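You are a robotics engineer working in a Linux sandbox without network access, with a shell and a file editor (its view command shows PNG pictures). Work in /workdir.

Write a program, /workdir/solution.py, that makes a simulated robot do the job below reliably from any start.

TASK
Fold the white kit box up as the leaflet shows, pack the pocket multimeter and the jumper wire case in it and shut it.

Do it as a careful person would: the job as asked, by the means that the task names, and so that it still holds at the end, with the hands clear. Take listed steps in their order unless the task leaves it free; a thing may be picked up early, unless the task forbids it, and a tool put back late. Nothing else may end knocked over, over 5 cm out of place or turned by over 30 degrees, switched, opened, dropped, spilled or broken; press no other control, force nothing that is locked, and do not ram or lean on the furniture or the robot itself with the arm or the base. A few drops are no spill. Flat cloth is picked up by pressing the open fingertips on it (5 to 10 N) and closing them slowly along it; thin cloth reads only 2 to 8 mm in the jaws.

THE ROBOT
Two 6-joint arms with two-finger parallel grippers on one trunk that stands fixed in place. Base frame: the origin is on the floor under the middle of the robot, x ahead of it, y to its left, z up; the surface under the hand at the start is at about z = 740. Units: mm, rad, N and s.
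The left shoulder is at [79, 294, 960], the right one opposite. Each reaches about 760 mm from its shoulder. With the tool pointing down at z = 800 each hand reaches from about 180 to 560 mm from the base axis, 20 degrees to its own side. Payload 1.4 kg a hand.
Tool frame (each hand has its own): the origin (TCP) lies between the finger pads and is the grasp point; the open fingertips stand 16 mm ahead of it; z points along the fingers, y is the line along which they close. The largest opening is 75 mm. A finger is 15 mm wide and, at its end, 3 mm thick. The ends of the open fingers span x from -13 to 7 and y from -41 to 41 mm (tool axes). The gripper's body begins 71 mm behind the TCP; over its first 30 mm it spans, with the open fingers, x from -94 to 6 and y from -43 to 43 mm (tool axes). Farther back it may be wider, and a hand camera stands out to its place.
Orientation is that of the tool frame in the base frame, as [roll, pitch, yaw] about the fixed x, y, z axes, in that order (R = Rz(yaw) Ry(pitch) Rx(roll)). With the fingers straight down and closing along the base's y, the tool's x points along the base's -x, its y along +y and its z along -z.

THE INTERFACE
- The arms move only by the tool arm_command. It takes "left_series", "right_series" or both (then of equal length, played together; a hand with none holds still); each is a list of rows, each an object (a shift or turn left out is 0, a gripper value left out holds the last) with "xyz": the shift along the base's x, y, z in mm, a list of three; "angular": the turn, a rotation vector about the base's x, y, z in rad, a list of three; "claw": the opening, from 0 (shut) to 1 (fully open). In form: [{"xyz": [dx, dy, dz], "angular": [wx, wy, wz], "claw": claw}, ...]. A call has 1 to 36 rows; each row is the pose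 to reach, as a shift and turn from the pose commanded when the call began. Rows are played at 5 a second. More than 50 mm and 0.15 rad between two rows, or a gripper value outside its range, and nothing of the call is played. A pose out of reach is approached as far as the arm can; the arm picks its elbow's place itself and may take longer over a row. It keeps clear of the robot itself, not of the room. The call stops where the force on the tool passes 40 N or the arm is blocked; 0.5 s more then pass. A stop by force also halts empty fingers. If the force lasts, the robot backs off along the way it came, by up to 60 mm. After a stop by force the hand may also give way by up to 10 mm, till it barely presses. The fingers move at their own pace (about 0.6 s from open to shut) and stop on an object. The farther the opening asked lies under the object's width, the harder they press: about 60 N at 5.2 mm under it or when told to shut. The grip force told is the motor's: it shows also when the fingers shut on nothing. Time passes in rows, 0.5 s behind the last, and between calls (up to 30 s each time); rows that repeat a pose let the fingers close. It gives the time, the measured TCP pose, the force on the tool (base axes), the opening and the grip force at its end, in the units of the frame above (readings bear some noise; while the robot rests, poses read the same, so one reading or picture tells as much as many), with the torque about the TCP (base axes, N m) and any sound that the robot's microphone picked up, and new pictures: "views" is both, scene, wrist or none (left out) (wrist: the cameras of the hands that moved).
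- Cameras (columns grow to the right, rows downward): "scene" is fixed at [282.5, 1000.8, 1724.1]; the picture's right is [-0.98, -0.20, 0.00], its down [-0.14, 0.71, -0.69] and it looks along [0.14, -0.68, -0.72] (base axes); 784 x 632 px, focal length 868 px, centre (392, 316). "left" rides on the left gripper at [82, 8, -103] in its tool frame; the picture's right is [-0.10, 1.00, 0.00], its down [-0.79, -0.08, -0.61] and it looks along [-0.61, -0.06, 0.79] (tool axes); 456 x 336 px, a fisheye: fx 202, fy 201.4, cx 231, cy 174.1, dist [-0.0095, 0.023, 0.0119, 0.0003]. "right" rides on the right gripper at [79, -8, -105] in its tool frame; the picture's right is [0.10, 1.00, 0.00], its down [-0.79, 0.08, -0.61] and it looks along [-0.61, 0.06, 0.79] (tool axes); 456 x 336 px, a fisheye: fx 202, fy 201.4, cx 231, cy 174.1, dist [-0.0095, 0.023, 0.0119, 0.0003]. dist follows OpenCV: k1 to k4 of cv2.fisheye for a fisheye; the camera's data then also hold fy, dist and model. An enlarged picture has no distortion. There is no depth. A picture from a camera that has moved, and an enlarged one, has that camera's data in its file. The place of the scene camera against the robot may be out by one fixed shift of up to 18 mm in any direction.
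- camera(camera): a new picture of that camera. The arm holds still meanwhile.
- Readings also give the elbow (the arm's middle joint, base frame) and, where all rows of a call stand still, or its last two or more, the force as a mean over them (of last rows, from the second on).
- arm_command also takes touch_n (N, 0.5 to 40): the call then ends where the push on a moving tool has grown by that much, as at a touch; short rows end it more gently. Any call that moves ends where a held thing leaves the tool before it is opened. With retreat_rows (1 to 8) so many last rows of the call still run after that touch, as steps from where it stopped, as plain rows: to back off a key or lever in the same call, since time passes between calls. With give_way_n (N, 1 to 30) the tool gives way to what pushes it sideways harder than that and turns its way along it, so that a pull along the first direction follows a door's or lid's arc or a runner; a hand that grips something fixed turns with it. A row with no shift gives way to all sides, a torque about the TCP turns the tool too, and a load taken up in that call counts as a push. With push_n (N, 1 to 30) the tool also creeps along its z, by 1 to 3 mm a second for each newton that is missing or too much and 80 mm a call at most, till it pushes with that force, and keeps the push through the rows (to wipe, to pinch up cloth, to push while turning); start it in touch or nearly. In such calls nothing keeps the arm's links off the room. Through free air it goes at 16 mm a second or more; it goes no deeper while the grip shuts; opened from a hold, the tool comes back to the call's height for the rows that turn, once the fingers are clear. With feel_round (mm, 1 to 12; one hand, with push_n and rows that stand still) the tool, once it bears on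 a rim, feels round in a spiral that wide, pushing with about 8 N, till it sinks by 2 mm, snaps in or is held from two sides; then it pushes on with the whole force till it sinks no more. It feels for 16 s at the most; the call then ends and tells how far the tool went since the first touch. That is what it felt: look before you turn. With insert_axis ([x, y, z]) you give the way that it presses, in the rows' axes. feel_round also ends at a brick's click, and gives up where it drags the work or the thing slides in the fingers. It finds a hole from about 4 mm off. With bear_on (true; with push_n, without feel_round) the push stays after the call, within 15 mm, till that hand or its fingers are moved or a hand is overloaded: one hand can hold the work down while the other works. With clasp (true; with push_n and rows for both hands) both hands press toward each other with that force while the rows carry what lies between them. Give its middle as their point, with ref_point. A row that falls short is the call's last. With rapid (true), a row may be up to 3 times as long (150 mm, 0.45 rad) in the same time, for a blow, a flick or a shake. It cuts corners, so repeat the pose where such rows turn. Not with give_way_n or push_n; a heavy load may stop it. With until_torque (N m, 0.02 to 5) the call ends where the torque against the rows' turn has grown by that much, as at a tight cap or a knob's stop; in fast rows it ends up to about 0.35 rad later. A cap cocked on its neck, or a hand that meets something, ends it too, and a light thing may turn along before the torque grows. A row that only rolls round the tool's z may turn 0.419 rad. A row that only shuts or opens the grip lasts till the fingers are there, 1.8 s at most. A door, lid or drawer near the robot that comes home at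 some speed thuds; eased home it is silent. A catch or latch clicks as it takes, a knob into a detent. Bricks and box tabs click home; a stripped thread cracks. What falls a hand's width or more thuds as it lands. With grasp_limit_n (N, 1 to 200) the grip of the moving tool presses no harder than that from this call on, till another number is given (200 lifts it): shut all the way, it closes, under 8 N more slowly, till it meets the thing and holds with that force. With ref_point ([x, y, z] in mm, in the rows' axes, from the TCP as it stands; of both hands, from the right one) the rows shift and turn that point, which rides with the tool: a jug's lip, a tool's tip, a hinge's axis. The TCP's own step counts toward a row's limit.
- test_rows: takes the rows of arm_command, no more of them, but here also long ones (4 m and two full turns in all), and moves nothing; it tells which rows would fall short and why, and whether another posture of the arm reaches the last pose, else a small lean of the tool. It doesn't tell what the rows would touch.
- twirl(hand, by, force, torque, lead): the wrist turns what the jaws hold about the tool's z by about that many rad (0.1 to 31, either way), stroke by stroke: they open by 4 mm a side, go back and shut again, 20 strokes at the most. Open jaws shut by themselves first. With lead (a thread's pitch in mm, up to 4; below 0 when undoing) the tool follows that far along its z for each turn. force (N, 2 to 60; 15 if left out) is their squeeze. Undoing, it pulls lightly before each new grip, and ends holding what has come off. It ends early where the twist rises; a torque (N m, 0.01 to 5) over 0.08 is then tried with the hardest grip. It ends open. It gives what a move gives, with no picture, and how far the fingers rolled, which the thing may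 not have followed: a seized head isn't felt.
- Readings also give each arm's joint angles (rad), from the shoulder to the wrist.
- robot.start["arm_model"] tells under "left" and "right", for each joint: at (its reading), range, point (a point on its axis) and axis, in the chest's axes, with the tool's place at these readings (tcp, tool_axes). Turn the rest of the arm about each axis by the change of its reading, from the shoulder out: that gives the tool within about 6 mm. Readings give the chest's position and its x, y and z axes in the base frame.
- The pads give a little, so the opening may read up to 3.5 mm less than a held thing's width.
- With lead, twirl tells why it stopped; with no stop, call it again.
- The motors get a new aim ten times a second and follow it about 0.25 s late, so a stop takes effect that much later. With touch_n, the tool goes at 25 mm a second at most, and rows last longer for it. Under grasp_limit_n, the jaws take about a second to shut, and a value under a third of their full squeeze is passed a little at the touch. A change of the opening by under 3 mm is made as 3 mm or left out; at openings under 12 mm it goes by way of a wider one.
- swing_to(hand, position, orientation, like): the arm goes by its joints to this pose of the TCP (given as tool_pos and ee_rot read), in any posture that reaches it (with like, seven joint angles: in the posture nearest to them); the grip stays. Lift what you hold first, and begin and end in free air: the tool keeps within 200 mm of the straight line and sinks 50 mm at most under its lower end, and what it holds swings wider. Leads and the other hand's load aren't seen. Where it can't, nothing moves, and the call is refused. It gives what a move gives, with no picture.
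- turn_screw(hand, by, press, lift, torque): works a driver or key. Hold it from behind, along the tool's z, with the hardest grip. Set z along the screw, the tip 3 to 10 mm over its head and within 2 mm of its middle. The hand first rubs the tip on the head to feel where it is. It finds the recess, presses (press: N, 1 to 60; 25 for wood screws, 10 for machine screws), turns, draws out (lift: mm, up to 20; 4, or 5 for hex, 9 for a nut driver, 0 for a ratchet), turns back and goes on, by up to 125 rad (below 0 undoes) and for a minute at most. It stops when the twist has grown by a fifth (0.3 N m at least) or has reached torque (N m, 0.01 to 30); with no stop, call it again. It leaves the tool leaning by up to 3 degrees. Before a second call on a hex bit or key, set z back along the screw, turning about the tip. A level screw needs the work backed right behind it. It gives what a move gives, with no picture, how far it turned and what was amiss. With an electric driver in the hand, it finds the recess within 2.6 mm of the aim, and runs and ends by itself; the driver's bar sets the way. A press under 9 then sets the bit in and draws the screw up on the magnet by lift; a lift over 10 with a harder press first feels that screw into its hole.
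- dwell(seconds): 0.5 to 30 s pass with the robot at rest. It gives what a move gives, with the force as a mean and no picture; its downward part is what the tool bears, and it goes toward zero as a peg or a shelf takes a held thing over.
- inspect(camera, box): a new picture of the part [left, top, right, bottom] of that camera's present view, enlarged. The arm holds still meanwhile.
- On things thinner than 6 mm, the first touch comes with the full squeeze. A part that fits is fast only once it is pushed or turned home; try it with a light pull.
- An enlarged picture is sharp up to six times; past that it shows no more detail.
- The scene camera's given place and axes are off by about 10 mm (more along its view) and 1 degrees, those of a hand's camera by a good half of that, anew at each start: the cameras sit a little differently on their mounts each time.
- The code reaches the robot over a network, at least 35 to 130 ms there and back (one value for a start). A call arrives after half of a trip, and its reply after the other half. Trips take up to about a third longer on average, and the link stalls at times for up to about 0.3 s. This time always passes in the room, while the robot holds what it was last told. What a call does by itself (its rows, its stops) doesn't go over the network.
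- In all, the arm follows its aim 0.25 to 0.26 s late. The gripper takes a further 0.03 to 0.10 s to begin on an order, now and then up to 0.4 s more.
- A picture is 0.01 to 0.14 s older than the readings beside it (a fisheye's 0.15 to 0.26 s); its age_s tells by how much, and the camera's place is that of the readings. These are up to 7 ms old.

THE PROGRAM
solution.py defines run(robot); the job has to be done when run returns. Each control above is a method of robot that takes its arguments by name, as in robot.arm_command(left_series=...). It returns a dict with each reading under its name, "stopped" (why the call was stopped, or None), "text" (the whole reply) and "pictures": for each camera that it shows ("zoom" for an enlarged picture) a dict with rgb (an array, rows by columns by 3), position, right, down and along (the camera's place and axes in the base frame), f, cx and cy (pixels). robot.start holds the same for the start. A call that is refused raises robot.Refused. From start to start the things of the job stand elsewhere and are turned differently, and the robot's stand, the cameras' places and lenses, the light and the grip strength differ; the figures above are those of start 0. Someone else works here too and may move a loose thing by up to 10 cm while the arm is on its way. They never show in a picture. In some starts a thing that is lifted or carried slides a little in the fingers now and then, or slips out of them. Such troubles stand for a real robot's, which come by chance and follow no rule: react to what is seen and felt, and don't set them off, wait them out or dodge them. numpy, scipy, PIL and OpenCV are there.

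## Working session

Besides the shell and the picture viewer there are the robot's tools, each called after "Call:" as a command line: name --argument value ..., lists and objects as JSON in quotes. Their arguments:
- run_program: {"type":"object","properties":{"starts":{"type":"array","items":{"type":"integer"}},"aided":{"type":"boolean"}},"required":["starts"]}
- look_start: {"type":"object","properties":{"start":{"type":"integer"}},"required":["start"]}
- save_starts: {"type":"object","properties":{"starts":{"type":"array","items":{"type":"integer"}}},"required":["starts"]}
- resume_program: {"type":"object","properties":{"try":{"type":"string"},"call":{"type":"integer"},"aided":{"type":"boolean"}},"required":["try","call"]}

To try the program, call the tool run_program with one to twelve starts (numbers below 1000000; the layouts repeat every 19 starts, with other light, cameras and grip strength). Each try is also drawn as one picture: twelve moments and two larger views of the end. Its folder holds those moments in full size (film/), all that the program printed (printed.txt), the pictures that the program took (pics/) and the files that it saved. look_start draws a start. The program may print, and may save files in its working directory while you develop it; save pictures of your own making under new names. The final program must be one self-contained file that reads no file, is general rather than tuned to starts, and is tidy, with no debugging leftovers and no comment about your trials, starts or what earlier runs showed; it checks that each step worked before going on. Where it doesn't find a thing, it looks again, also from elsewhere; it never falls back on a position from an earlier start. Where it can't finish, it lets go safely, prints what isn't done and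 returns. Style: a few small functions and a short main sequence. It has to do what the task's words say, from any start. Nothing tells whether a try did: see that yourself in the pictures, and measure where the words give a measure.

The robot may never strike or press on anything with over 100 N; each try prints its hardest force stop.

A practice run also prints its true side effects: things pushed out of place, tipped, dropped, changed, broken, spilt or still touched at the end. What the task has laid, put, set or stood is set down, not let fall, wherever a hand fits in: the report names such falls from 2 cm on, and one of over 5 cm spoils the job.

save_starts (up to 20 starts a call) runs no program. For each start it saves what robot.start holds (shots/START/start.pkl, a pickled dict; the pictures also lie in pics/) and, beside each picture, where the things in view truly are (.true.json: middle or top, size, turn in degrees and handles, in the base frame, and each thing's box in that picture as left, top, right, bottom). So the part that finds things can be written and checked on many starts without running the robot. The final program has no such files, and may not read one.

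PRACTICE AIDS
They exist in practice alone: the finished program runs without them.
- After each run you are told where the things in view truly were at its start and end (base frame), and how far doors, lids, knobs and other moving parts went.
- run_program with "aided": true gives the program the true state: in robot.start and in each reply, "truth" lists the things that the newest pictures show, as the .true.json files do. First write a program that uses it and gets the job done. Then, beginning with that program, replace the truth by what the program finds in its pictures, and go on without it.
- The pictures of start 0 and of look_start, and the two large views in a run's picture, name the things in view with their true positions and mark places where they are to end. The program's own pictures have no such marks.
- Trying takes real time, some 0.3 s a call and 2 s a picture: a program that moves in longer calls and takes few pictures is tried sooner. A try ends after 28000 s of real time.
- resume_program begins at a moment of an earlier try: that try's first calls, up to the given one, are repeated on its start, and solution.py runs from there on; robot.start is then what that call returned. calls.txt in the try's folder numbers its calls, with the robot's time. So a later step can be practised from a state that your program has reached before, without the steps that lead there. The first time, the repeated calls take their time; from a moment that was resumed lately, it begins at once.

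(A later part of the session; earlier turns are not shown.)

View /workdir/m.png

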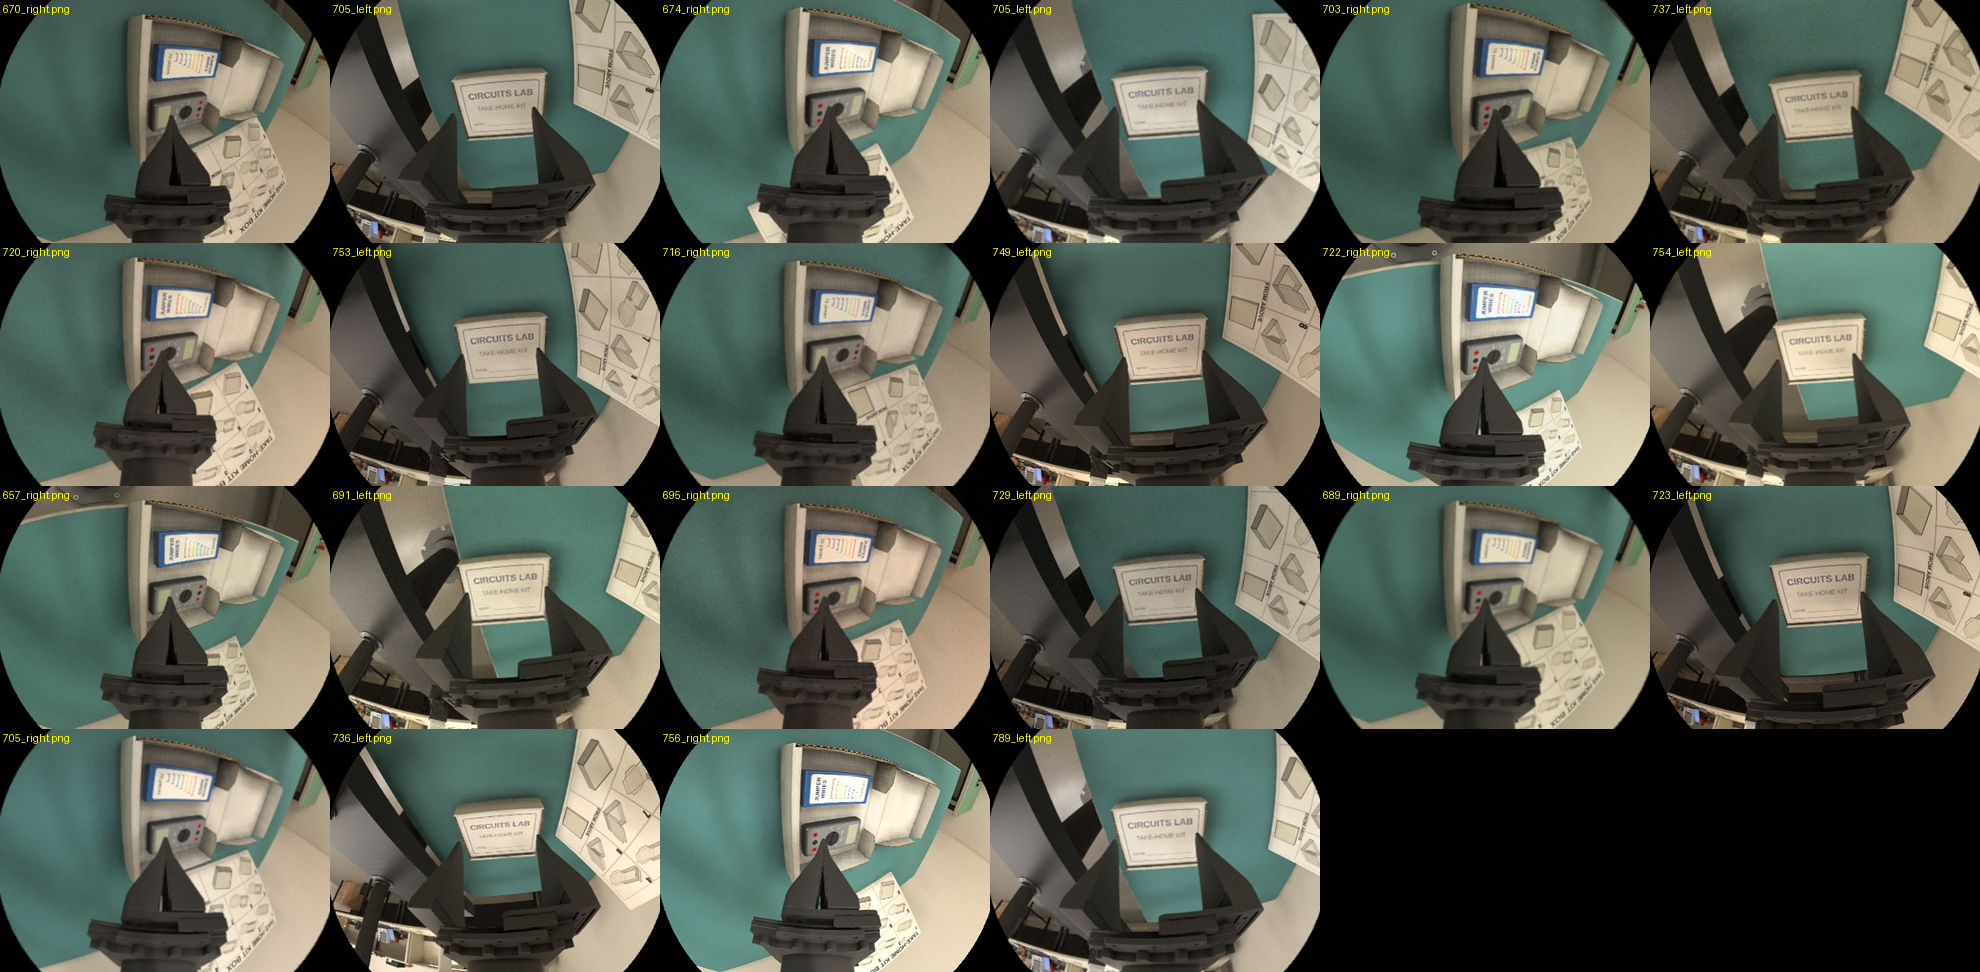

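Call:
run_program --starts '[124,125,126,127,128,129,130,131,132,133,134,135]'

```text
start 124: the program ran to its end; ended at 1443 s after 659 calls; force stops 0; side effects: none; picture: runs/109_start124/film.png
truly, at the start (base frame, mm): white kit box middle [316.0, 71.0, 741.0], turned 11.0 degrees; pocket multimeter middle [384.0, -183.0, 751.0], turned -14.0 degrees; white kit box inside top [316.0, 72.0, 743.0], turned 11.0 degrees; jumper wire case middle [508.0, -180.0, 749.0], turned -176.0 degrees; white kit box back wall middle [296.0, 174.0, 741.0], turned to -0.0 degrees (shut 90.0, open 0.0); white kit box right side middle [434.0, 93.0, 741.0], turned to 0.0 degrees (shut 90.0, open 0.0); white kit box front wall middle [336.0, -33.0, 741.0], turned to -0.0 degrees (shut 90.0, open 0.0); white kit box left side middle [198.0, 48.0, 741.0], turned to 0.0 degrees (shut 90.0, open 0.0); white kit box wall top middle [341.0, -59.0, 741.0], turned to -0.0 degrees (shut 90.0, open 0.0); white kit box right back ear middle [414.0, 196.0, 741.0], turned to 0.0 degrees (shut 90.0, open 0.0); white kit box right front ear middle [455.0, -12.0, 741.0], turned to -0.0 degrees (shut 90.0, open 0.0); white kit box left back ear middle [179.0, 151.0, 741.0], turned to 0.0 degrees (shut 90.0, open 0.0); white kit box inner wall middle [346.0, -85.0, 741.0], turned to 0.0 degrees (shut 90.0, open 0.0); white kit box left front ear middle [219.0, -58.0, 741.0], turned to -0.0 degrees (shut 90.0, open 0.0); white kit box lid middle [277.0, 272.0, 741.0], turned to 0.0 degrees (shut 90.0, open 0.0); white kit box right lid wing middle [385.0, 296.0, 741.0], turned to 0.0 degrees (shut 90.0, open 0.0)
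truly, at the end (base frame, mm): white kit box left back ear middle [325.0, 125.0, 765.0], turned to 89.4 degrees (shut 90.0, open 0.0)
truly, parts that move: white kit box back wall turns from 90 (shut) to 0 (open) degrees: -0 at the start, -0.6 to 90.5 on the way, 87.5 at the end; white kit box right side turns from 90 (shut) to 0 (open) degrees: 0 at the start, 0 to 148.6 on the way, 89.9 at the end; white kit box front wall turns from 90 (shut) to 0 (open) degrees: -0 at the start, -0.3 to 90.7 on the way, 89.5 at the end; white kit box left side turns from 90 (shut) to 0 (open) degrees: 0 at the start, 0 to 149.5 on the way, 89.6 at the end; white kit box wall top turns from 90 (shut) to 0 (open) degrees: -0 at the start, -0 to 81.8 on the way, 80.6 at the end; white kit box right back ear turns from 90 (shut) to 0 (open) degrees: 0 at the start, -29.4 to 148.8 on the way, 89.4 at the end; white kit box right front ear turns from 90 (shut) to 0 (open) degrees: -0 at the start, -28.9 to 148.2 on the way, 89.6 at the end; white kit box left back ear turns from 90 (shut) to 0 (open) degrees: 0 at the start, -32.8 to 149.2 on the way, 89.4 at the end
The box is folded up, packed and shut.

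start 125: the program ran to its end; ended at 1532 s after 706 calls; force stops 0; side effects: none; picture: runs/109_start125/film.png
truly, at the start (base frame, mm): white kit box middle [464.0, 100.0, 741.0], turned 12.0 degrees; pocket multimeter middle [320.0, -214.0, 751.0], turned 155.0 degrees; white kit box inside top [464.0, 102.0, 743.0], turned 12.0 degrees; jumper wire case middle [519.0, -261.0, 749.0], turned -142.0 degrees; white kit box lid flap middle [403.0, 394.0, 741.0], turned to 0.0 degrees (shut 90.0, open 0.0); white kit box left lid wing middle [314.0, 282.0, 741.0], turned to 0.0 degrees (shut 90.0, open 0.0); white kit box lid middle [423.0, 301.0, 741.0], turned to 0.0 degrees (shut 90.0, open 0.0); white kit box left back ear middle [326.0, 178.0, 741.0], turned to 0.0 degrees (shut 90.0, open 0.0); white kit box right lid wing middle [530.0, 326.0, 741.0], turned to 0.0 degrees (shut 90.0, open 0.0); white kit box back wall middle [443.0, 203.0, 741.0], turned to -0.0 degrees (shut 90.0, open 0.0); white kit box right back ear middle [561.0, 227.0, 741.0], turned to 0.0 degrees (shut 90.0, open 0.0)
truly, at the end (base frame, mm): white kit box middle [386.0, 43.0, 741.0], turned -4.0 degrees; white kit box inside top [386.0, 45.0, 743.0], turned -4.0 degrees; white kit box back wall middle [392.0, 126.0, 765.0], turned to 87.5 degrees (shut 90.0, open 0.0)
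truly, parts that move: white kit box lid flap turns from 90 (shut) to 0 (open) degrees: 0 at the start, 0 to 127.5 on the way, 85.9 at the end; white kit box left lid wing turns from 90 (shut) to 0 (open) degrees: 0 at the start, 0 to 172 on the way, 102.4 at the end; white kit box lid turns from 90 (shut) to 0 (open) degrees: 0 at the start, -4.7 to 94.3 on the way, 93.8 at the end; white kit box left back ear turns from 90 (shut) to 0 (open) degrees: 0 at the start, -74.3 to 148 on the way, 89.4 at the end; white kit box right lid wing turns from 90 (shut) to 0 (open) degrees: 0 at the start, 0 to 172 on the way, 102.5 at the end; white kit box back wall turns from 90 (shut) to 0 (open) degrees: -0 at the start, -0.7 to 90.5 on the way, 87.5 at the end; white kit box right back ear turns from 90 (shut) to 0 (open) degrees: 0 at the start, -76.1 to 149.7 on the way, 89.5 at the end; white kit box left side turns from 90 (shut) to 0 (open) degrees: 0 at the start, 0 to 159.5 on the way, 90.7 at the end
Trying again, as the jaws missed the jumper wire case.
The box is folded up, packed and shut.

start 126: the program ran to its end; ended at 1641 s after 780 calls; force stops 0; side effects: none; picture: runs/109_start126/film.png
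truly, at the start (base frame, mm): white kit box middle [396.0, 5.0, 741.0], turned -17.0 degrees; pocket multimeter middle [362.0, -304.0, 751.0], turned 4.0 degrees; white kit box inside top [396.0, 7.0, 743.0], turned -17.0 degrees; jumper wire case middle [537.0, -260.0, 749.0], turned -156.0 degrees; white kit box left side middle [281.0, 40.0, 741.0], turned to 0.0 degrees (shut 90.0, open 0.0); white kit box left front ear middle [250.0, -63.0, 741.0], turned to -0.0 degrees (shut 90.0, open 0.0); white kit box left back ear middle [312.0, 140.0, 741.0], turned to 0.0 degrees (shut 90.0, open 0.0); white kit box front wall middle [365.0, -96.0, 741.0], turned to -0.0 degrees (shut 90.0, open 0.0); white kit box back wall middle [427.0, 106.0, 741.0], turned to -0.0 degrees (shut 90.0, open 0.0); white kit box wall top middle [357.0, -121.0, 741.0], turned to -0.0 degrees (shut 90.0, open 0.0); white kit box inner wall middle [349.0, -147.0, 741.0], turned to 0.0 degrees (shut 90.0, open 0.0); white kit box left lid wing middle [352.0, 236.0, 741.0], turned to 0.0 degrees (shut 90.0, open 0.0); white kit box right side middle [511.0, -30.0, 741.0], turned to 0.0 degrees (shut 90.0, open 0.0); white kit box lid middle [456.0, 201.0, 741.0], turned to 0.0 degrees (shut 90.0, open 0.0); white kit box right front ear middle [479.0, -133.0, 741.0], turned to -0.0 degrees (shut 90.0, open 0.0); white kit box right back ear middle [541.0, 70.0, 741.0], turned to 0.0 degrees (shut 90.0, open 0.0)
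truly, at the end (base frame, mm): 
truly, parts that move: white kit box left side turns from 90 (shut) to 0 (open) degrees: 0 at the start, 0 to 159.7 on the way, 91.4 at the end; white kit box left front ear turns from 90 (shut) to 0 (open) degrees: -0 at the start, -75 to 148 on the way, 89.6 at the end; white kit box left back ear turns from 90 (shut) to 0 (open) degrees: 0 at the start, -74.9 to 149.4 on the way, 89.5 at the end; white kit box front wall turns from 90 (shut) to 0 (open) degrees: -0 at the start, -1.4 to 90.6 on the way, 89.5 at the end; white kit box back wall turns from 90 (shut) to 0 (open) degrees: -0 at the start, -1.1 to 90.5 on the way, 87.5 at the end; white kit box wall top turns from 90 (shut) to 0 (open) degrees: -0 at the start, -0 to 83.6 on the way, 80.3 at the end; white kit box inner wall turns from 90 (shut) to 0 (open) degrees: 0 at the start, 0 to 139.9 on the way, 98.7 at the end; white kit box left lid wing turns from 90 (shut) to 0 (open) degrees: 0 at the start, 0 to 172 on the way, 102.4 at the end
The box is folded up, packed and shut.

start 127: the program ran to its end; ended at 1437 s after 662 calls; force stops 0; side effects: none; picture: runs/109_start127/film.png
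truly, at the start (base frame, mm): white kit box middle [428.0, 15.0, 741.0], turned -30.0 degrees; pocket multimeter middle [447.0, -311.0, 751.0], turned 134.0 degrees; white kit box inside top [429.0, 17.0, 743.0], turned -30.0 degrees; jumper wire case middle [578.0, -216.0, 749.0], turned 90.0 degrees; white kit box left lid wing middle [436.0, 251.0, 741.0], turned to 0.0 degrees (shut 90.0, open 0.0); white kit box lid flap middle [577.0, 276.0, 741.0], turned to 0.0 degrees (shut 90.0, open 0.0); white kit box left back ear middle [376.0, 166.0, 741.0], turned to 0.0 degrees (shut 90.0, open 0.0); white kit box lid middle [530.0, 193.0, 741.0], turned to 0.0 degrees (shut 90.0, open 0.0); white kit box back wall middle [480.0, 107.0, 741.0], turned to -0.0 degrees (shut 90.0, open 0.0); white kit box left side middle [324.0, 75.0, 741.0], turned to 0.0 degrees (shut 90.0, open 0.0)
truly, at the end (base frame, mm): white kit box middle [380.0, 34.0, 741.0], turned -3.0 degrees; white kit box inside top [380.0, 36.0, 743.0], turned -3.0 degrees
truly, parts that move: white kit box left lid wing turns from 90 (shut) to 0 (open) degrees: 0 at the start, 0 to 172 on the way, 102.6 at the end; white kit box lid flap turns from 90 (shut) to 0 (open) degrees: 0 at the start, 0 to 128.6 on the way, 85.2 at the end; white kit box left back ear turns from 90 (shut) to 0 (open) degrees: 0 at the start, -30.1 to 149.8 on the way, 89.5 at the end; white kit box lid turns from 90 (shut) to 0 (open) degrees: 0 at the start, -6.1 to 94.7 on the way, 94.5 at the end; white kit box back wall turns from 90 (shut) to 0 (open) degrees: -0 at the start, -0.6 to 90.5 on the way, 87.5 at the end; white kit box left side turns from 90 (shut) to 0 (open) degrees: 0 at the start, 0 to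 148.8 on the way, 91.1 at the end; white kit box right lid wing turns from 90 (shut) to 0 (open) degrees: 0 at the start, 0 to 172 on the way, 102.4 at the end; white kit box left front ear turns from 90 (shut) to 0 (open) degrees: -0 at the start, -29.6 to 149.3 on the way, 89.6 at the end
The box is folded up, packed and shut.

start 128: the program ran to its end; ended at 1616 s after 766 calls; force stops 0; side effects: none; picture: runs/109_start128/film.png
truly, at the start (base frame, mm): white kit box middle [322.0, 163.0, 741.0], turned 22.0 degrees; pocket multimeter middle [340.0, -173.0, 751.0], turned 18.0 degrees; white kit box inside top [322.0, 165.0, 743.0], turned 22.0 degrees; jumper wire case middle [517.0, -73.0, 749.0], turned -178.0 degrees; white kit box back wall middle [282.0, 261.0, 741.0], turned to -0.0 degrees (shut 90.0, open 0.0); white kit box right side middle [433.0, 209.0, 741.0], turned to 0.0 degrees (shut 90.0, open 0.0); white kit box right back ear middle [393.0, 306.0, 741.0], turned to 0.0 degrees (shut 90.0, open 0.0); white kit box front wall middle [363.0, 66.0, 741.0], turned to -0.0 degrees (shut 90.0, open 0.0); white kit box left side middle [211.0, 117.0, 741.0], turned to 0.0 degrees (shut 90.0, open 0.0); white kit box left back ear middle [171.0, 214.0, 741.0], turned to 0.0 degrees (shut 90.0, open 0.0); white kit box lid middle [244.0, 353.0, 741.0], turned to 0.0 degrees (shut 90.0, open 0.0); white kit box right front ear middle [474.0, 110.0, 741.0], turned to -0.0 degrees (shut 90.0, open 0.0); white kit box wall top middle [373.0, 41.0, 741.0], turned to -0.0 degrees (shut 90.0, open 0.0); white kit box right lid wing middle [344.0, 398.0, 741.0], turned to 0.0 degrees (shut 90.0, open 0.0); leaflet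 middle [614.0, 230.0, 873.0], turned -97.0 degrees; white kit box inner wall middle [383.0, 17.0, 741.0], turned to 0.0 degrees (shut 90.0, open 0.0)
truly, at the end (base frame, mm): white kit box inside top [366.0, 45.0, 743.0], turned -2.0 degrees; leaflet middle [614.0, 230.0, 873.0], turned -97.0 degrees; white kit box back wall middle [369.0, 126.0, 765.0], turned to 87.5 degrees (shut 90.0, open 0.0)
truly, parts that move: white kit box back wall turns from 90 (shut) to 0 (open) degrees: -0 at the start, -0.9 to 90.5 on the way, 87.5 at the end; white kit box right side turns from 90 (shut) to 0 (open) degrees: 0 at the start, 0 to 158.8 on the way, 90.2 at the end; white kit box right back ear turns from 90 (shut) to 0 (open) degrees: 0 at the start, -71.7 to 149.7 on the way, 89.4 at the end; white kit box front wall turns from 90 (shut) to 0 (open) degrees: -0 at the start, -1.4 to 90.6 on the way, 89.5 at the end; white kit box left side turns from 90 (shut) to 0 (open) degrees: 0 at the start, 0 to 137.2 on the way, 91.1 at the end; white kit box left back ear turns from 90 (shut) to 0 (open) degrees: 0 at the start, -6.2 to 149.1 on the way, 89.5 at the end; white kit box lid turns from 90 (shut) to 0 (open) degrees: 0 at the start, -4.3 to 94.2 on the way, 94.2 at the end; white kit box right front ear turns from 90 (shut) to 0 (open) degrees: -0 at the start, -71.8 to 148.8 on the way, 89.6 at the end
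Trying again, as the jumper wire case has to be taken another way.
The box is folded up, packed and shut.

start 129: the program ran to its end; ended at 1321 s after 620 calls; force stops 0; side effects: none; picture: runs/109_start129/film.png
truly, at the start (base frame, mm): white kit box middle [408.0, 105.0, 741.0], turned 5.0 degrees; pocket multimeter middle [339.0, -268.0, 751.0], turned -165.0 degrees; white kit box inside top [408.0, 107.0, 743.0], turned 5.0 degrees; jumper wire case middle [467.0, -211.0, 749.0], turned 131.0 degrees; white kit box lid flap middle [383.0, 405.0, 741.0], turned to 0.0 degrees (shut 90.0, open 0.0); white kit box left lid wing middle [281.0, 304.0, 741.0], turned to 0.0 degrees (shut 90.0, open 0.0); white kit box left front ear middle [297.0, -12.0, 741.0], turned to -0.0 degrees (shut 90.0, open 0.0); white kit box inner wall middle [421.0, -53.0, 741.0], turned to 0.0 degrees (shut 90.0, open 0.0); white kit box wall top middle [419.0, -26.0, 741.0], turned to -0.0 degrees (shut 90.0, open 0.0); white kit box lid middle [391.0, 310.0, 741.0], turned to 0.0 degrees (shut 90.0, open 0.0); white kit box front wall middle [417.0, 0.0, 741.0], turned to -0.0 degrees (shut 90.0, open 0.0); white kit box left back ear middle [280.0, 200.0, 741.0], turned to 0.0 degrees (shut 90.0, open 0.0); white kit box left side middle [288.0, 95.0, 741.0], turned to 0.0 degrees (shut 90.0, open 0.0); white kit box right lid wing middle [501.0, 322.0, 741.0], turned to 0.0 degrees (shut 90.0, open 0.0); white kit box back wall middle [399.0, 210.0, 741.0], turned to -0.0 degrees (shut 90.0, open 0.0); white kit box right front ear middle [537.0, 8.0, 741.0], turned to -0.0 degrees (shut 90.0, open 0.0)
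truly, at the end (base frame, mm): white kit box back wall middle [392.0, 126.0, 765.0], turned to 87.5 degrees (shut 90.0, open 0.0)
truly, parts that move: white kit box lid flap turns from 90 (shut) to 0 (open) degrees: 0 at the start, 0 to 128.4 on the way, 84.9 at the end; white kit box left lid wing turns from 90 (shut) to 0 (open) degrees: 0 at the start, 0 to 172 on the way, 102.4 at the end; white kit box left front ear turns from 90 (shut) to 0 (open) degrees: -0 at the start, -30.2 to 148.5 on the way, 89.6 at the end; white kit box inner wall turns from 90 (shut) to 0 (open) degrees: 0 at the start, 0 to 139.7 on the way, 97.8 at the end; white kit box wall top turns from 90 (shut) to 0 (open) degrees: -0 at the start, -1.2 to 83 on the way, 81.2 at the end; white kit box lid turns from 90 (shut) to 0 (open) degrees: 0 at the start, -5.1 to 94.9 on the way, 94.8 at the end; white kit box front wall turns from 90 (shut) to 0 (open) degrees: -0 at the start, -3.6 to 90.7 on the way, 89.5 at the end; white kit box left back ear turns from 90 (shut) to 0 (open) degrees: 0 at the start, -30.8 to 149.1 on the way, 89.4 at the end
The box is folded up, packed and shut.

start 130: the program ran to its end; ended at 1374 s after 633 calls; force stops 0; side effects: none; picture: runs/109_start130/film.png
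truly, at the start (base frame, mm): white kit box middle [308.0, -52.0, 741.0], turned 7.0 degrees; pocket multimeter middle [347.0, -291.0, 751.0], turned -169.0 degrees; white kit box inside top [308.0, -50.0, 743.0], turned 7.0 degrees; jumper wire case middle [559.0, -181.0, 749.0], turned 60.0 degrees; white kit box inner wall middle [327.0, -209.0, 741.0], turned to 0.0 degrees (shut 90.0, open 0.0); white kit box back wall middle [295.0, 52.0, 741.0], turned to -0.0 degrees (shut 90.0, open 0.0); white kit box wall top middle [324.0, -183.0, 741.0], turned to -0.0 degrees (shut 90.0, open 0.0); white kit box front wall middle [321.0, -157.0, 741.0], turned to -0.0 degrees (shut 90.0, open 0.0); white kit box left back ear middle [176.0, 37.0, 741.0], turned to 0.0 degrees (shut 90.0, open 0.0); white kit box left side middle [189.0, -67.0, 741.0], turned to 0.0 degrees (shut 90.0, open 0.0); white kit box left front ear middle [202.0, -173.0, 741.0], turned to -0.0 degrees (shut 90.0, open 0.0); white kit box lid middle [283.0, 152.0, 741.0], turned to 0.0 degrees (shut 90.0, open 0.0); white kit box right back ear middle [414.0, 66.0, 741.0], turned to 0.0 degrees (shut 90.0, open 0.0); white kit box right front ear middle [440.0, -144.0, 741.0], turned to -0.0 degrees (shut 90.0, open 0.0); white kit box right side middle [427.0, -37.0, 741.0], turned to 0.0 degrees (shut 90.0, open 0.0); white kit box left lid wing middle [173.0, 141.0, 741.0], turned to 0.0 degrees (shut 90.0, open 0.0)
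truly, at the end (base frame, mm): white kit box inside top [386.0, 40.0, 743.0], turned -4.0 degrees
truly, parts that move: white kit box inner wall turns from 90 (shut) to 0 (open) degrees: 0 at the start, -0.1 to 133.3 on the way, 98.3 at the end; white kit box back wall turns from 90 (shut) to 0 (open) degrees: -0 at the start, -0.8 to 90.5 on the way, 87.5 at the end; white kit box wall top turns from 90 (shut) to 0 (open) degrees: -0 at the start, -0 to 82.1 on the way, 80.7 at the end; white kit box front wall turns from 90 (shut) to 0 (open) degrees: -0 at the start, -0.3 to 90.7 on the way, 89.5 at the end; white kit box left back ear turns from 90 (shut) to 0 (open) degrees: 0 at the start, -29.9 to 149.8 on the way, 89.5 at the end; white kit box left side turns from 90 (shut) to 0 (open) degrees: 0 at the start, 0 to 148.7 on the way, 89.6 at the end; white kit box left front ear turns from 90 (shut) to 0 (open) degrees: -0 at the start, -29.3 to 148.8 on the way, 89.6 at the end; white kit box lid turns from 90 (shut) to 0 (open) degrees: 0 at the start, -5.7 to 94.8 on the way, 94.8 at the end
Trying again, as the pocket multimeter slipped out.
The box is folded up, packed and shut.

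start 131: the program ran to its end; ended at 1397 s after 629 calls; force stops 0; side effects: none; picture: runs/109_start131/film.png
truly, at the start (base frame, mm): white kit box middle [331.0, 142.0, 741.0], turned 9.0 degrees; pocket multimeter middle [457.0, -237.0, 751.0], turned 149.0 degrees; white kit box inside top [331.0, 144.0, 743.0], turned 9.0 degrees; jumper wire case middle [509.0, -82.0, 749.0], turned -50.0 degrees; white kit box front wall middle [348.0, 38.0, 741.0], turned to -0.0 degrees (shut 90.0, open 0.0); white kit box left side middle [213.0, 123.0, 741.0], turned to 0.0 degrees (shut 90.0, open 0.0); white kit box inner wall middle [357.0, -14.0, 741.0], turned to 0.0 degrees (shut 90.0, open 0.0); white kit box wall top middle [352.0, 12.0, 741.0], turned to -0.0 degrees (shut 90.0, open 0.0); white kit box back wall middle [315.0, 246.0, 741.0], turned to -0.0 degrees (shut 90.0, open 0.0); white kit box left front ear middle [230.0, 17.0, 741.0], turned to -0.0 degrees (shut 90.0, open 0.0); white kit box right side middle [450.0, 161.0, 741.0], turned to 0.0 degrees (shut 90.0, open 0.0); white kit box left back ear middle [196.0, 227.0, 741.0], turned to 0.0 degrees (shut 90.0, open 0.0); white kit box right front ear middle [467.0, 55.0, 741.0], turned to -0.0 degrees (shut 90.0, open 0.0); white kit box right back ear middle [433.0, 265.0, 741.0], turned to 0.0 degrees (shut 90.0, open 0.0); white kit box lid middle [299.0, 345.0, 741.0], turned to 0.0 degrees (shut 90.0, open 0.0); white kit box left lid wing middle [190.0, 331.0, 741.0], turned to 0.0 degrees (shut 90.0, open 0.0)
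truly, at the end (base frame, mm): white kit box back wall middle [384.0, 129.0, 765.0], turned to 87.5 degrees (shut 90.0, open 0.0)
truly, parts that move: white kit box front wall turns from 90 (shut) to 0 (open) degrees: -0 at the start, -0.3 to 90.6 on the way, 89.5 at the end; white kit box left side turns from 90 (shut) to 0 (open) degrees: 0 at the start, 0 to 149.1 on the way, 89.6 at the end; white kit box inner wall turns from 90 (shut) to 0 (open) degrees: 0 at the start, 0 to 134.9 on the way, 99.9 at the end; white kit box wall top turns from 90 (shut) to 0 (open) degrees: -0 at the start, -1.3 to 80.4 on the way, 79 at the end; white kit box back wall turns from 90 (shut) to 0 (open) degrees: -0 at the start, -0.7 to 90.5 on the way, 87.5 at the end; white kit box left front ear turns from 90 (shut) to 0 (open) degrees: -0 at the start, -30.5 to 149 on the way, 89.6 at the end; white kit box right side turns from 90 (shut) to 0 (open) degrees: 0 at the start, 0 to 149.3 on the way, 89.6 at the end; white kit box left back ear turns from 90 (shut) to 0 (open) degrees: 0 at the start, -31.1 to 149.1 on the way, 89.4 at the end
The box is folded up, packed and shut.

start 132: the program ran to its end; ended at 1389 s after 626 calls; force stops 0; side effects: none; picture: runs/109_start132/film.png
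truly, at the start (base frame, mm): white kit box middle [392.0, 61.0, 741.0], turned 28.0 degrees; pocket multimeter middle [352.0, -264.0, 751.0], turned -126.0 degrees; white kit box inside top [391.0, 62.0, 743.0], turned 28.0 degrees; jumper wire case middle [526.0, -334.0, 749.0], turned 82.0 degrees; white kit box right lid wing middle [391.0, 296.0, 741.0], turned to 0.0 degrees (shut 90.0, open 0.0); white kit box lid flap middle [250.0, 326.0, 741.0], turned to 0.0 degrees (shut 90.0, open 0.0); white kit box lid middle [295.0, 242.0, 741.0], turned to -0.0 degrees (shut 90.0, open 0.0); white kit box right back ear middle [448.0, 209.0, 741.0], turned to 0.0 degrees (shut 90.0, open 0.0); white kit box back wall middle [342.0, 154.0, 741.0], turned to -0.0 degrees (shut 90.0, open 0.0); white kit box left lid wing middle [197.0, 193.0, 741.0], turned to 0.0 degrees (shut 90.0, open 0.0); white kit box right side middle [498.0, 117.0, 741.0], turned to 0.0 degrees (shut 90.0, open 0.0); white kit box left back ear middle [237.0, 97.0, 741.0], turned to 0.0 degrees (shut 90.0, open 0.0)
truly, at the end (base frame, mm): white kit box middle [382.0, 43.0, 741.0], turned -5.0 degrees
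truly, parts that move: white kit box right lid wing turns from 90 (shut) to 0 (open) degrees: 0 at the start, 0 to 172 on the way, 102.5 at the end; white kit box lid flap turns from 90 (shut) to 0 (open) degrees: 0 at the start, 0 to 127.3 on the way, 85.3 at the end; white kit box lid turns from 90 (shut) to 0 (open) degrees: -0 at the start, -4.4 to 94.5 on the way, 94.5 at the end; white kit box right back ear turns from 90 (shut) to 0 (open) degrees: 0 at the start, -73.3 to 149 on the way, 89.5 at the end; white kit box back wall turns from 90 (shut) to 0 (open) degrees: -0 at the start, -1.1 to 90.5 on the way, 87.5 at the end; white kit box left lid wing turns from 90 (shut) to 0 (open) degrees: 0 at the start, 0 to 172 on the way, 102.1 at the end; white kit box right side turns from 90 (shut) to 0 (open) degrees: 0 at the start, 0 to 159.3 on the way, 90.9 at the end; white kit box left back ear turns from 90 (shut) to 0 (open) degrees: 0 at the start, -11.5 to 149.4 on the way, 89.4 at the end
The box is folded up, packed and shut.

start 133: the program ran to its end; ended at 1403 s after 645 calls; force stops 1, the hardest at 40 N; side effects: none; picture: runs/109_start133/film.png
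truly, at the start (base frame, mm): white kit box middle [355.0, 145.0, 741.0], turned 22.0 degrees; pocket multimeter middle [308.0, -149.0, 751.0], turned 38.0 degrees; white kit box inside top [354.0, 147.0, 743.0], turned 22.0 degrees; jumper wire case middle [461.0, -93.0, 749.0], turned -78.0 degrees; white kit box left front ear middle [284.0, 0.0, 741.0], turned to -0.0 degrees (shut 90.0, open 0.0); white kit box inner wall middle [415.0, -1.0, 741.0], turned to 0.0 degrees (shut 90.0, open 0.0); white kit box wall top middle [405.0, 23.0, 741.0], turned to -0.0 degrees (shut 90.0, open 0.0); white kit box left side middle [244.0, 100.0, 741.0], turned to 0.0 degrees (shut 90.0, open 0.0); white kit box back wall middle [315.0, 243.0, 741.0], turned to -0.0 degrees (shut 90.0, open 0.0); white kit box left back ear middle [204.0, 197.0, 741.0], turned to 0.0 degrees (shut 90.0, open 0.0); white kit box front wall middle [395.0, 48.0, 741.0], turned to -0.0 degrees (shut 90.0, open 0.0); white kit box lid middle [277.0, 335.0, 741.0], turned to -0.0 degrees (shut 90.0, open 0.0); white kit box left lid wing middle [174.0, 296.0, 741.0], turned to 0.0 degrees (shut 90.0, open 0.0); white kit box right side middle [466.0, 191.0, 741.0], turned to 0.0 degrees (shut 90.0, open 0.0); white kit box right back ear middle [426.0, 288.0, 741.0], turned to 0.0 degrees (shut 90.0, open 0.0); white kit box right lid wing middle [377.0, 380.0, 741.0], turned to 0.0 degrees (shut 90.0, open 0.0)
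truly, at the end (base frame, mm): white kit box back wall middle [386.0, 126.0, 765.0], turned to 87.5 degrees (shut 90.0, open 0.0)
truly, parts that move: white kit box left front ear turns from 90 (shut) to 0 (open) degrees: -0 at the start, -32.5 to 149.5 on the way, 89.6 at the end; white kit box inner wall turns from 90 (shut) to 0 (open) degrees: 0 at the start, -0.1 to 132.6 on the way, 98.7 at the end; white kit box wall top turns from 90 (shut) to 0 (open) degrees: -0 at the start, -0 to 81.8 on the way, 80.3 at the end; white kit box left side turns from 90 (shut) to 0 (open) degrees: 0 at the start, 0 to 149.6 on the way, 89.6 at the end; white kit box back wall turns from 90 (shut) to 0 (open) degrees: -0 at the start, -0.7 to 90.5 on the way, 87.5 at the end; white kit box left back ear turns from 90 (shut) to 0 (open) degrees: 0 at the start, -33 to 148.9 on the way, 89.4 at the end; white kit box front wall turns from 90 (shut) to 0 (open) degrees: -0 at the start, -0.3 to 90.7 on the way, 89.5 at the end; white kit box lid turns from 90 (shut) to 0 (open) degrees: -0 at the start, -6.7 to 94.9 on the way, 94.6 at the end
Trying again, as the jaws missed the pocket multimeter.
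The box is folded up, packed and shut.

start 134: the program ran to its end; ended at 1471 s after 658 calls; force stops 2, the hardest at 40 N; side effects: none; picture: runs/109_start134/film.png
truly, at the start (base frame, mm): white kit box middle [266.0, 37.0, 741.0], turned -2.0 degrees; pocket multimeter middle [323.0, -246.0, 751.0], turned -104.0 degrees; white kit box inside top [266.0, 39.0, 743.0], turned -2.0 degrees; jumper wire case middle [484.0, -216.0, 749.0], turned -145.0 degrees; white kit box back wall middle [270.0, 143.0, 741.0], turned to -0.0 degrees (shut 90.0, open 0.0); white kit box right side middle [386.0, 33.0, 741.0], turned to 0.0 degrees (shut 90.0, open 0.0); white kit box front wall middle [262.0, -68.0, 741.0], turned to -0.0 degrees (shut 90.0, open 0.0); white kit box left side middle [146.0, 42.0, 741.0], turned to 0.0 degrees (shut 90.0, open 0.0); white kit box wall top middle [261.0, -95.0, 741.0], turned to -0.0 degrees (shut 90.0, open 0.0); white kit box right back ear middle [390.0, 137.0, 741.0], turned to 0.0 degrees (shut 90.0, open 0.0); white kit box left back ear middle [150.0, 147.0, 741.0], turned to 0.0 degrees (shut 90.0, open 0.0); white kit box right front ear middle [381.0, -75.0, 741.0], turned to -0.0 degrees (shut 90.0, open 0.0); white kit box inner wall middle [260.0, -121.0, 741.0], turned to 0.0 degrees (shut 90.0, open 0.0); white kit box left front ear middle [142.0, -65.0, 741.0], turned to -0.0 degrees (shut 90.0, open 0.0); white kit box lid middle [274.0, 242.0, 741.0], turned to 0.0 degrees (shut 90.0, open 0.0); white kit box right lid wing middle [384.0, 241.0, 741.0], turned to 0.0 degrees (shut 90.0, open 0.0)
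truly, at the end (base frame, mm): white kit box middle [375.0, 44.0, 741.0], turned -3.0 degrees; white kit box back wall middle [379.0, 127.0, 765.0], turned to 86.9 degrees (shut 90.0, open 0.0)
truly, parts that move: white kit box back wall turns from 90 (shut) to 0 (open) degrees: -0 at the start, -0.7 to 90.6 on the way, 86.9 at the end; white kit box right side turns from 90 (shut) to 0 (open) degrees: 0 at the start, 0 to 149.5 on the way, 89.5 at the end; white kit box front wall turns from 90 (shut) to 0 (open) degrees: -0 at the start, -0.8 to 90.6 on the way, 89.5 at the end; white kit box left side turns from 90 (shut) to 0 (open) degrees: 0 at the start, 0 to 150.7 on the way, 90.1 at the end; white kit box wall top turns from 90 (shut) to 0 (open) degrees: -0 at the start, -0.5 to 80.4 on the way, 78.8 at the end; white kit box right back ear turns from 90 (shut) to 0 (open) degrees: 0 at the start, -32.7 to 149.5 on the way, 89.3 at the end; white kit box left back ear turns from 90 (shut) to 0 (open) degrees: 0 at the start, -37.1 to 149 on the way, 89.4 at the end; white kit box right front ear turns from 90 (shut) to 0 (open) degrees: -0 at the start, -32.1 to 149.2 on the way, 89.6 at the end
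The box is folded up, packed and shut.

start 135: the program ran to its end; ended at 1378 s after 631 calls; force stops 0; side effects: none; picture: runs/109_start135/film.png
truly, at the start (base frame, mm): white kit box middle [298.0, 143.0, 741.0], turned 2.0 degrees; pocket multimeter middle [252.0, -182.0, 751.0], turned -140.0 degrees; white kit box inside top [298.0, 145.0, 743.0], turned 2.0 degrees; jumper wire case middle [410.0, -170.0, 749.0], turned -52.0 degrees; white kit box inner wall middle [304.0, -15.0, 741.0], turned to 0.0 degrees (shut 90.0, open 0.0); white kit box wall top middle [303.0, 11.0, 741.0], turned to -0.0 degrees (shut 90.0, open 0.0); white kit box front wall middle [302.0, 38.0, 741.0], turned to -0.0 degrees (shut 90.0, open 0.0); white kit box back wall middle [294.0, 248.0, 741.0], turned to -0.0 degrees (shut 90.0, open 0.0); white kit box right front ear middle [422.0, 41.0, 741.0], turned to -0.0 degrees (shut 90.0, open 0.0); white kit box left front ear middle [182.0, 31.0, 741.0], turned to -0.0 degrees (shut 90.0, open 0.0); white kit box left side middle [178.0, 138.0, 741.0], turned to 0.0 degrees (shut 90.0, open 0.0); white kit box left back ear middle [174.0, 243.0, 741.0], turned to 0.0 degrees (shut 90.0, open 0.0); white kit box right side middle [418.0, 148.0, 741.0], turned to 0.0 degrees (shut 90.0, open 0.0); white kit box right back ear middle [414.0, 253.0, 741.0], turned to 0.0 degrees (shut 90.0, open 0.0); white kit box lid middle [290.0, 348.0, 741.0], turned to 0.0 degrees (shut 90.0, open 0.0); white kit box left lid wing middle [180.0, 347.0, 741.0], turned to 0.0 degrees (shut 90.0, open 0.0)
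truly, at the end (base frame, mm): white kit box back wall middle [388.0, 128.0, 765.0], turned to 87.5 degrees (shut 90.0, open 0.0)
truly, parts that move: white kit box inner wall turns from 90 (shut) to 0 (open) degrees: 0 at the start, 0 to 135.1 on the way, 98.8 at the end; white kit box wall top turns from 90 (shut) to 0 (open) degrees: -0 at the start, -1.5 to 81.7 on the way, 80.2 at the end; white kit box front wall turns from 90 (shut) to 0 (open) degrees: -0 at the start, -2.4 to 90.7 on the way, 89.5 at the end; white kit box back wall turns from 90 (shut) to 0 (open) degrees: -0 at the start, -0.5 to 90.5 on the way, 87.5 at the end; white kit box right front ear turns from 90 (shut) to 0 (open) degrees: -0 at the start, -33 to 149 on the way, 89.6 at the end; white kit box left front ear turns from 90 (shut) to 0 (open) degrees: -0 at the start, -35.8 to 149 on the way, 89.6 at the end; white kit box left side turns from 90 (shut) to 0 (open) degrees: 0 at the start, 0 to 150.5 on the way, 89.9 at the end; white kit box left back ear turns from 90 (shut) to 0 (open) degrees: 0 at the start, -36.3 to 149.2 on the way, 89.4 at the end
The box is folded up, packed and shut.
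```

```bash
cd /workdir && cmp solution.py dev/solution_109.py && echo same && wc -l solution.py && ls runs | tail -15 && cat mont.py
```

```text
same
2111 solution.py
108_start120
108_start121
108_start122
109_start124
109_start125
109_start126
109_start127
109_start128
109_start129
109_start130
109_start131
109_start132
109_start133
109_start134
109_start135
import sys
from PIL import Image, ImageDraw
def mont(files,out,cols=3,w=600):
    ims=[Image.open(f).convert('RGB') for f in files]
    h=max(int(i.height*w/i.width) for i in ims)
    W=Image.new('RGB',(w*cols,h*((len(ims)+cols-1)//cols)))
    for k,(i,f) in enumerate(zip(ims,files)):
        j=i.resize((w,int(i.height*w/i.width)),Image.LANCZOS)
        ImageDraw.Draw(j).text((3,3),f.split('/')[-1],fill=(255,255,0))
        W.paste(j,(k%cols*w,k//cols*h))
    W.save(out)
if __name__=='__main__':
    mont(sys.argv[3:],'m.png',int(sys.argv[1]),int(sys.argv[2]))
```

```bash
cd /workdir && for s in 124 125 126 127 128 129 130 131 132 133 134 135; do ls runs/109_start$s/pics/*.png | sort -V | tail -5 | xargs -n1 basename | tr '\n' ' '; echo; done; ls runs/109_start124 runs/109_start124/film
```

```text
682_right.png 685_right.png 691_left.png 714_left.png 717_left.png 
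732_right.png 735_right.png 741_left.png 763_left.png 766_left.png 
806_right.png 809_right.png 817_left.png 839_left.png 842_left.png 
685_right.png 688_right.png 696_left.png 717_left.png 720_left.png 
790_right.png 793_right.png 801_left.png 823_left.png 826_left.png 
642_right.png 645_right.png 653_left.png 676_left.png 679_left.png 
656_right.png 659_right.png 665_left.png 688_left.png 691_left.png 
652_right.png 655_right.png 663_left.png 685_left.png 688_left.png 
646_right.png 649_right.png 657_left.png 681_left.png 684_left.png 
666_right.png 669_right.png 678_left.png 701_left.png 704_left.png 
681_right.png 684_right.png 693_left.png 714_left.png 717_left.png 
652_right.png 655_right.png 663_left.png 685_left.png 688_left.png 
runs/109_start124:
calls.txt
film
film.png
pics
printed.txt
solution.py

runs/109_start124/film:
00_0s.png
01_40s.png
02_98s.png
03_143s.png
04_217s.png
05_320s.png
06_496s.png
07_687s.png
08_867s.png
09_1015s.png
10_1255s.png
11_1443s.png
```

```bash
cd /workdir && F=""; for s in 124 125 126 127 128 129 130 131 132 133 134 135; do a=$(ls runs/109_start$s/pics/*.png | sort -V | tail -4 | head -1); b=$(ls runs/109_start$s/pics/*.png | sort -V | tail -1); F="$F $a $b"; done; python mont.py 6 330 $F && cp m.png m_final.png; F=""; for s in 124 125 126 127 128 129 130 131 132 133 134 135; do F="$F $(ls runs/109_start$s/film/*.png | sort -V | tail -1)"; done; python mont.py 4 490 $F && cp m.png m_final2.png
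```

```text
(no output)
```

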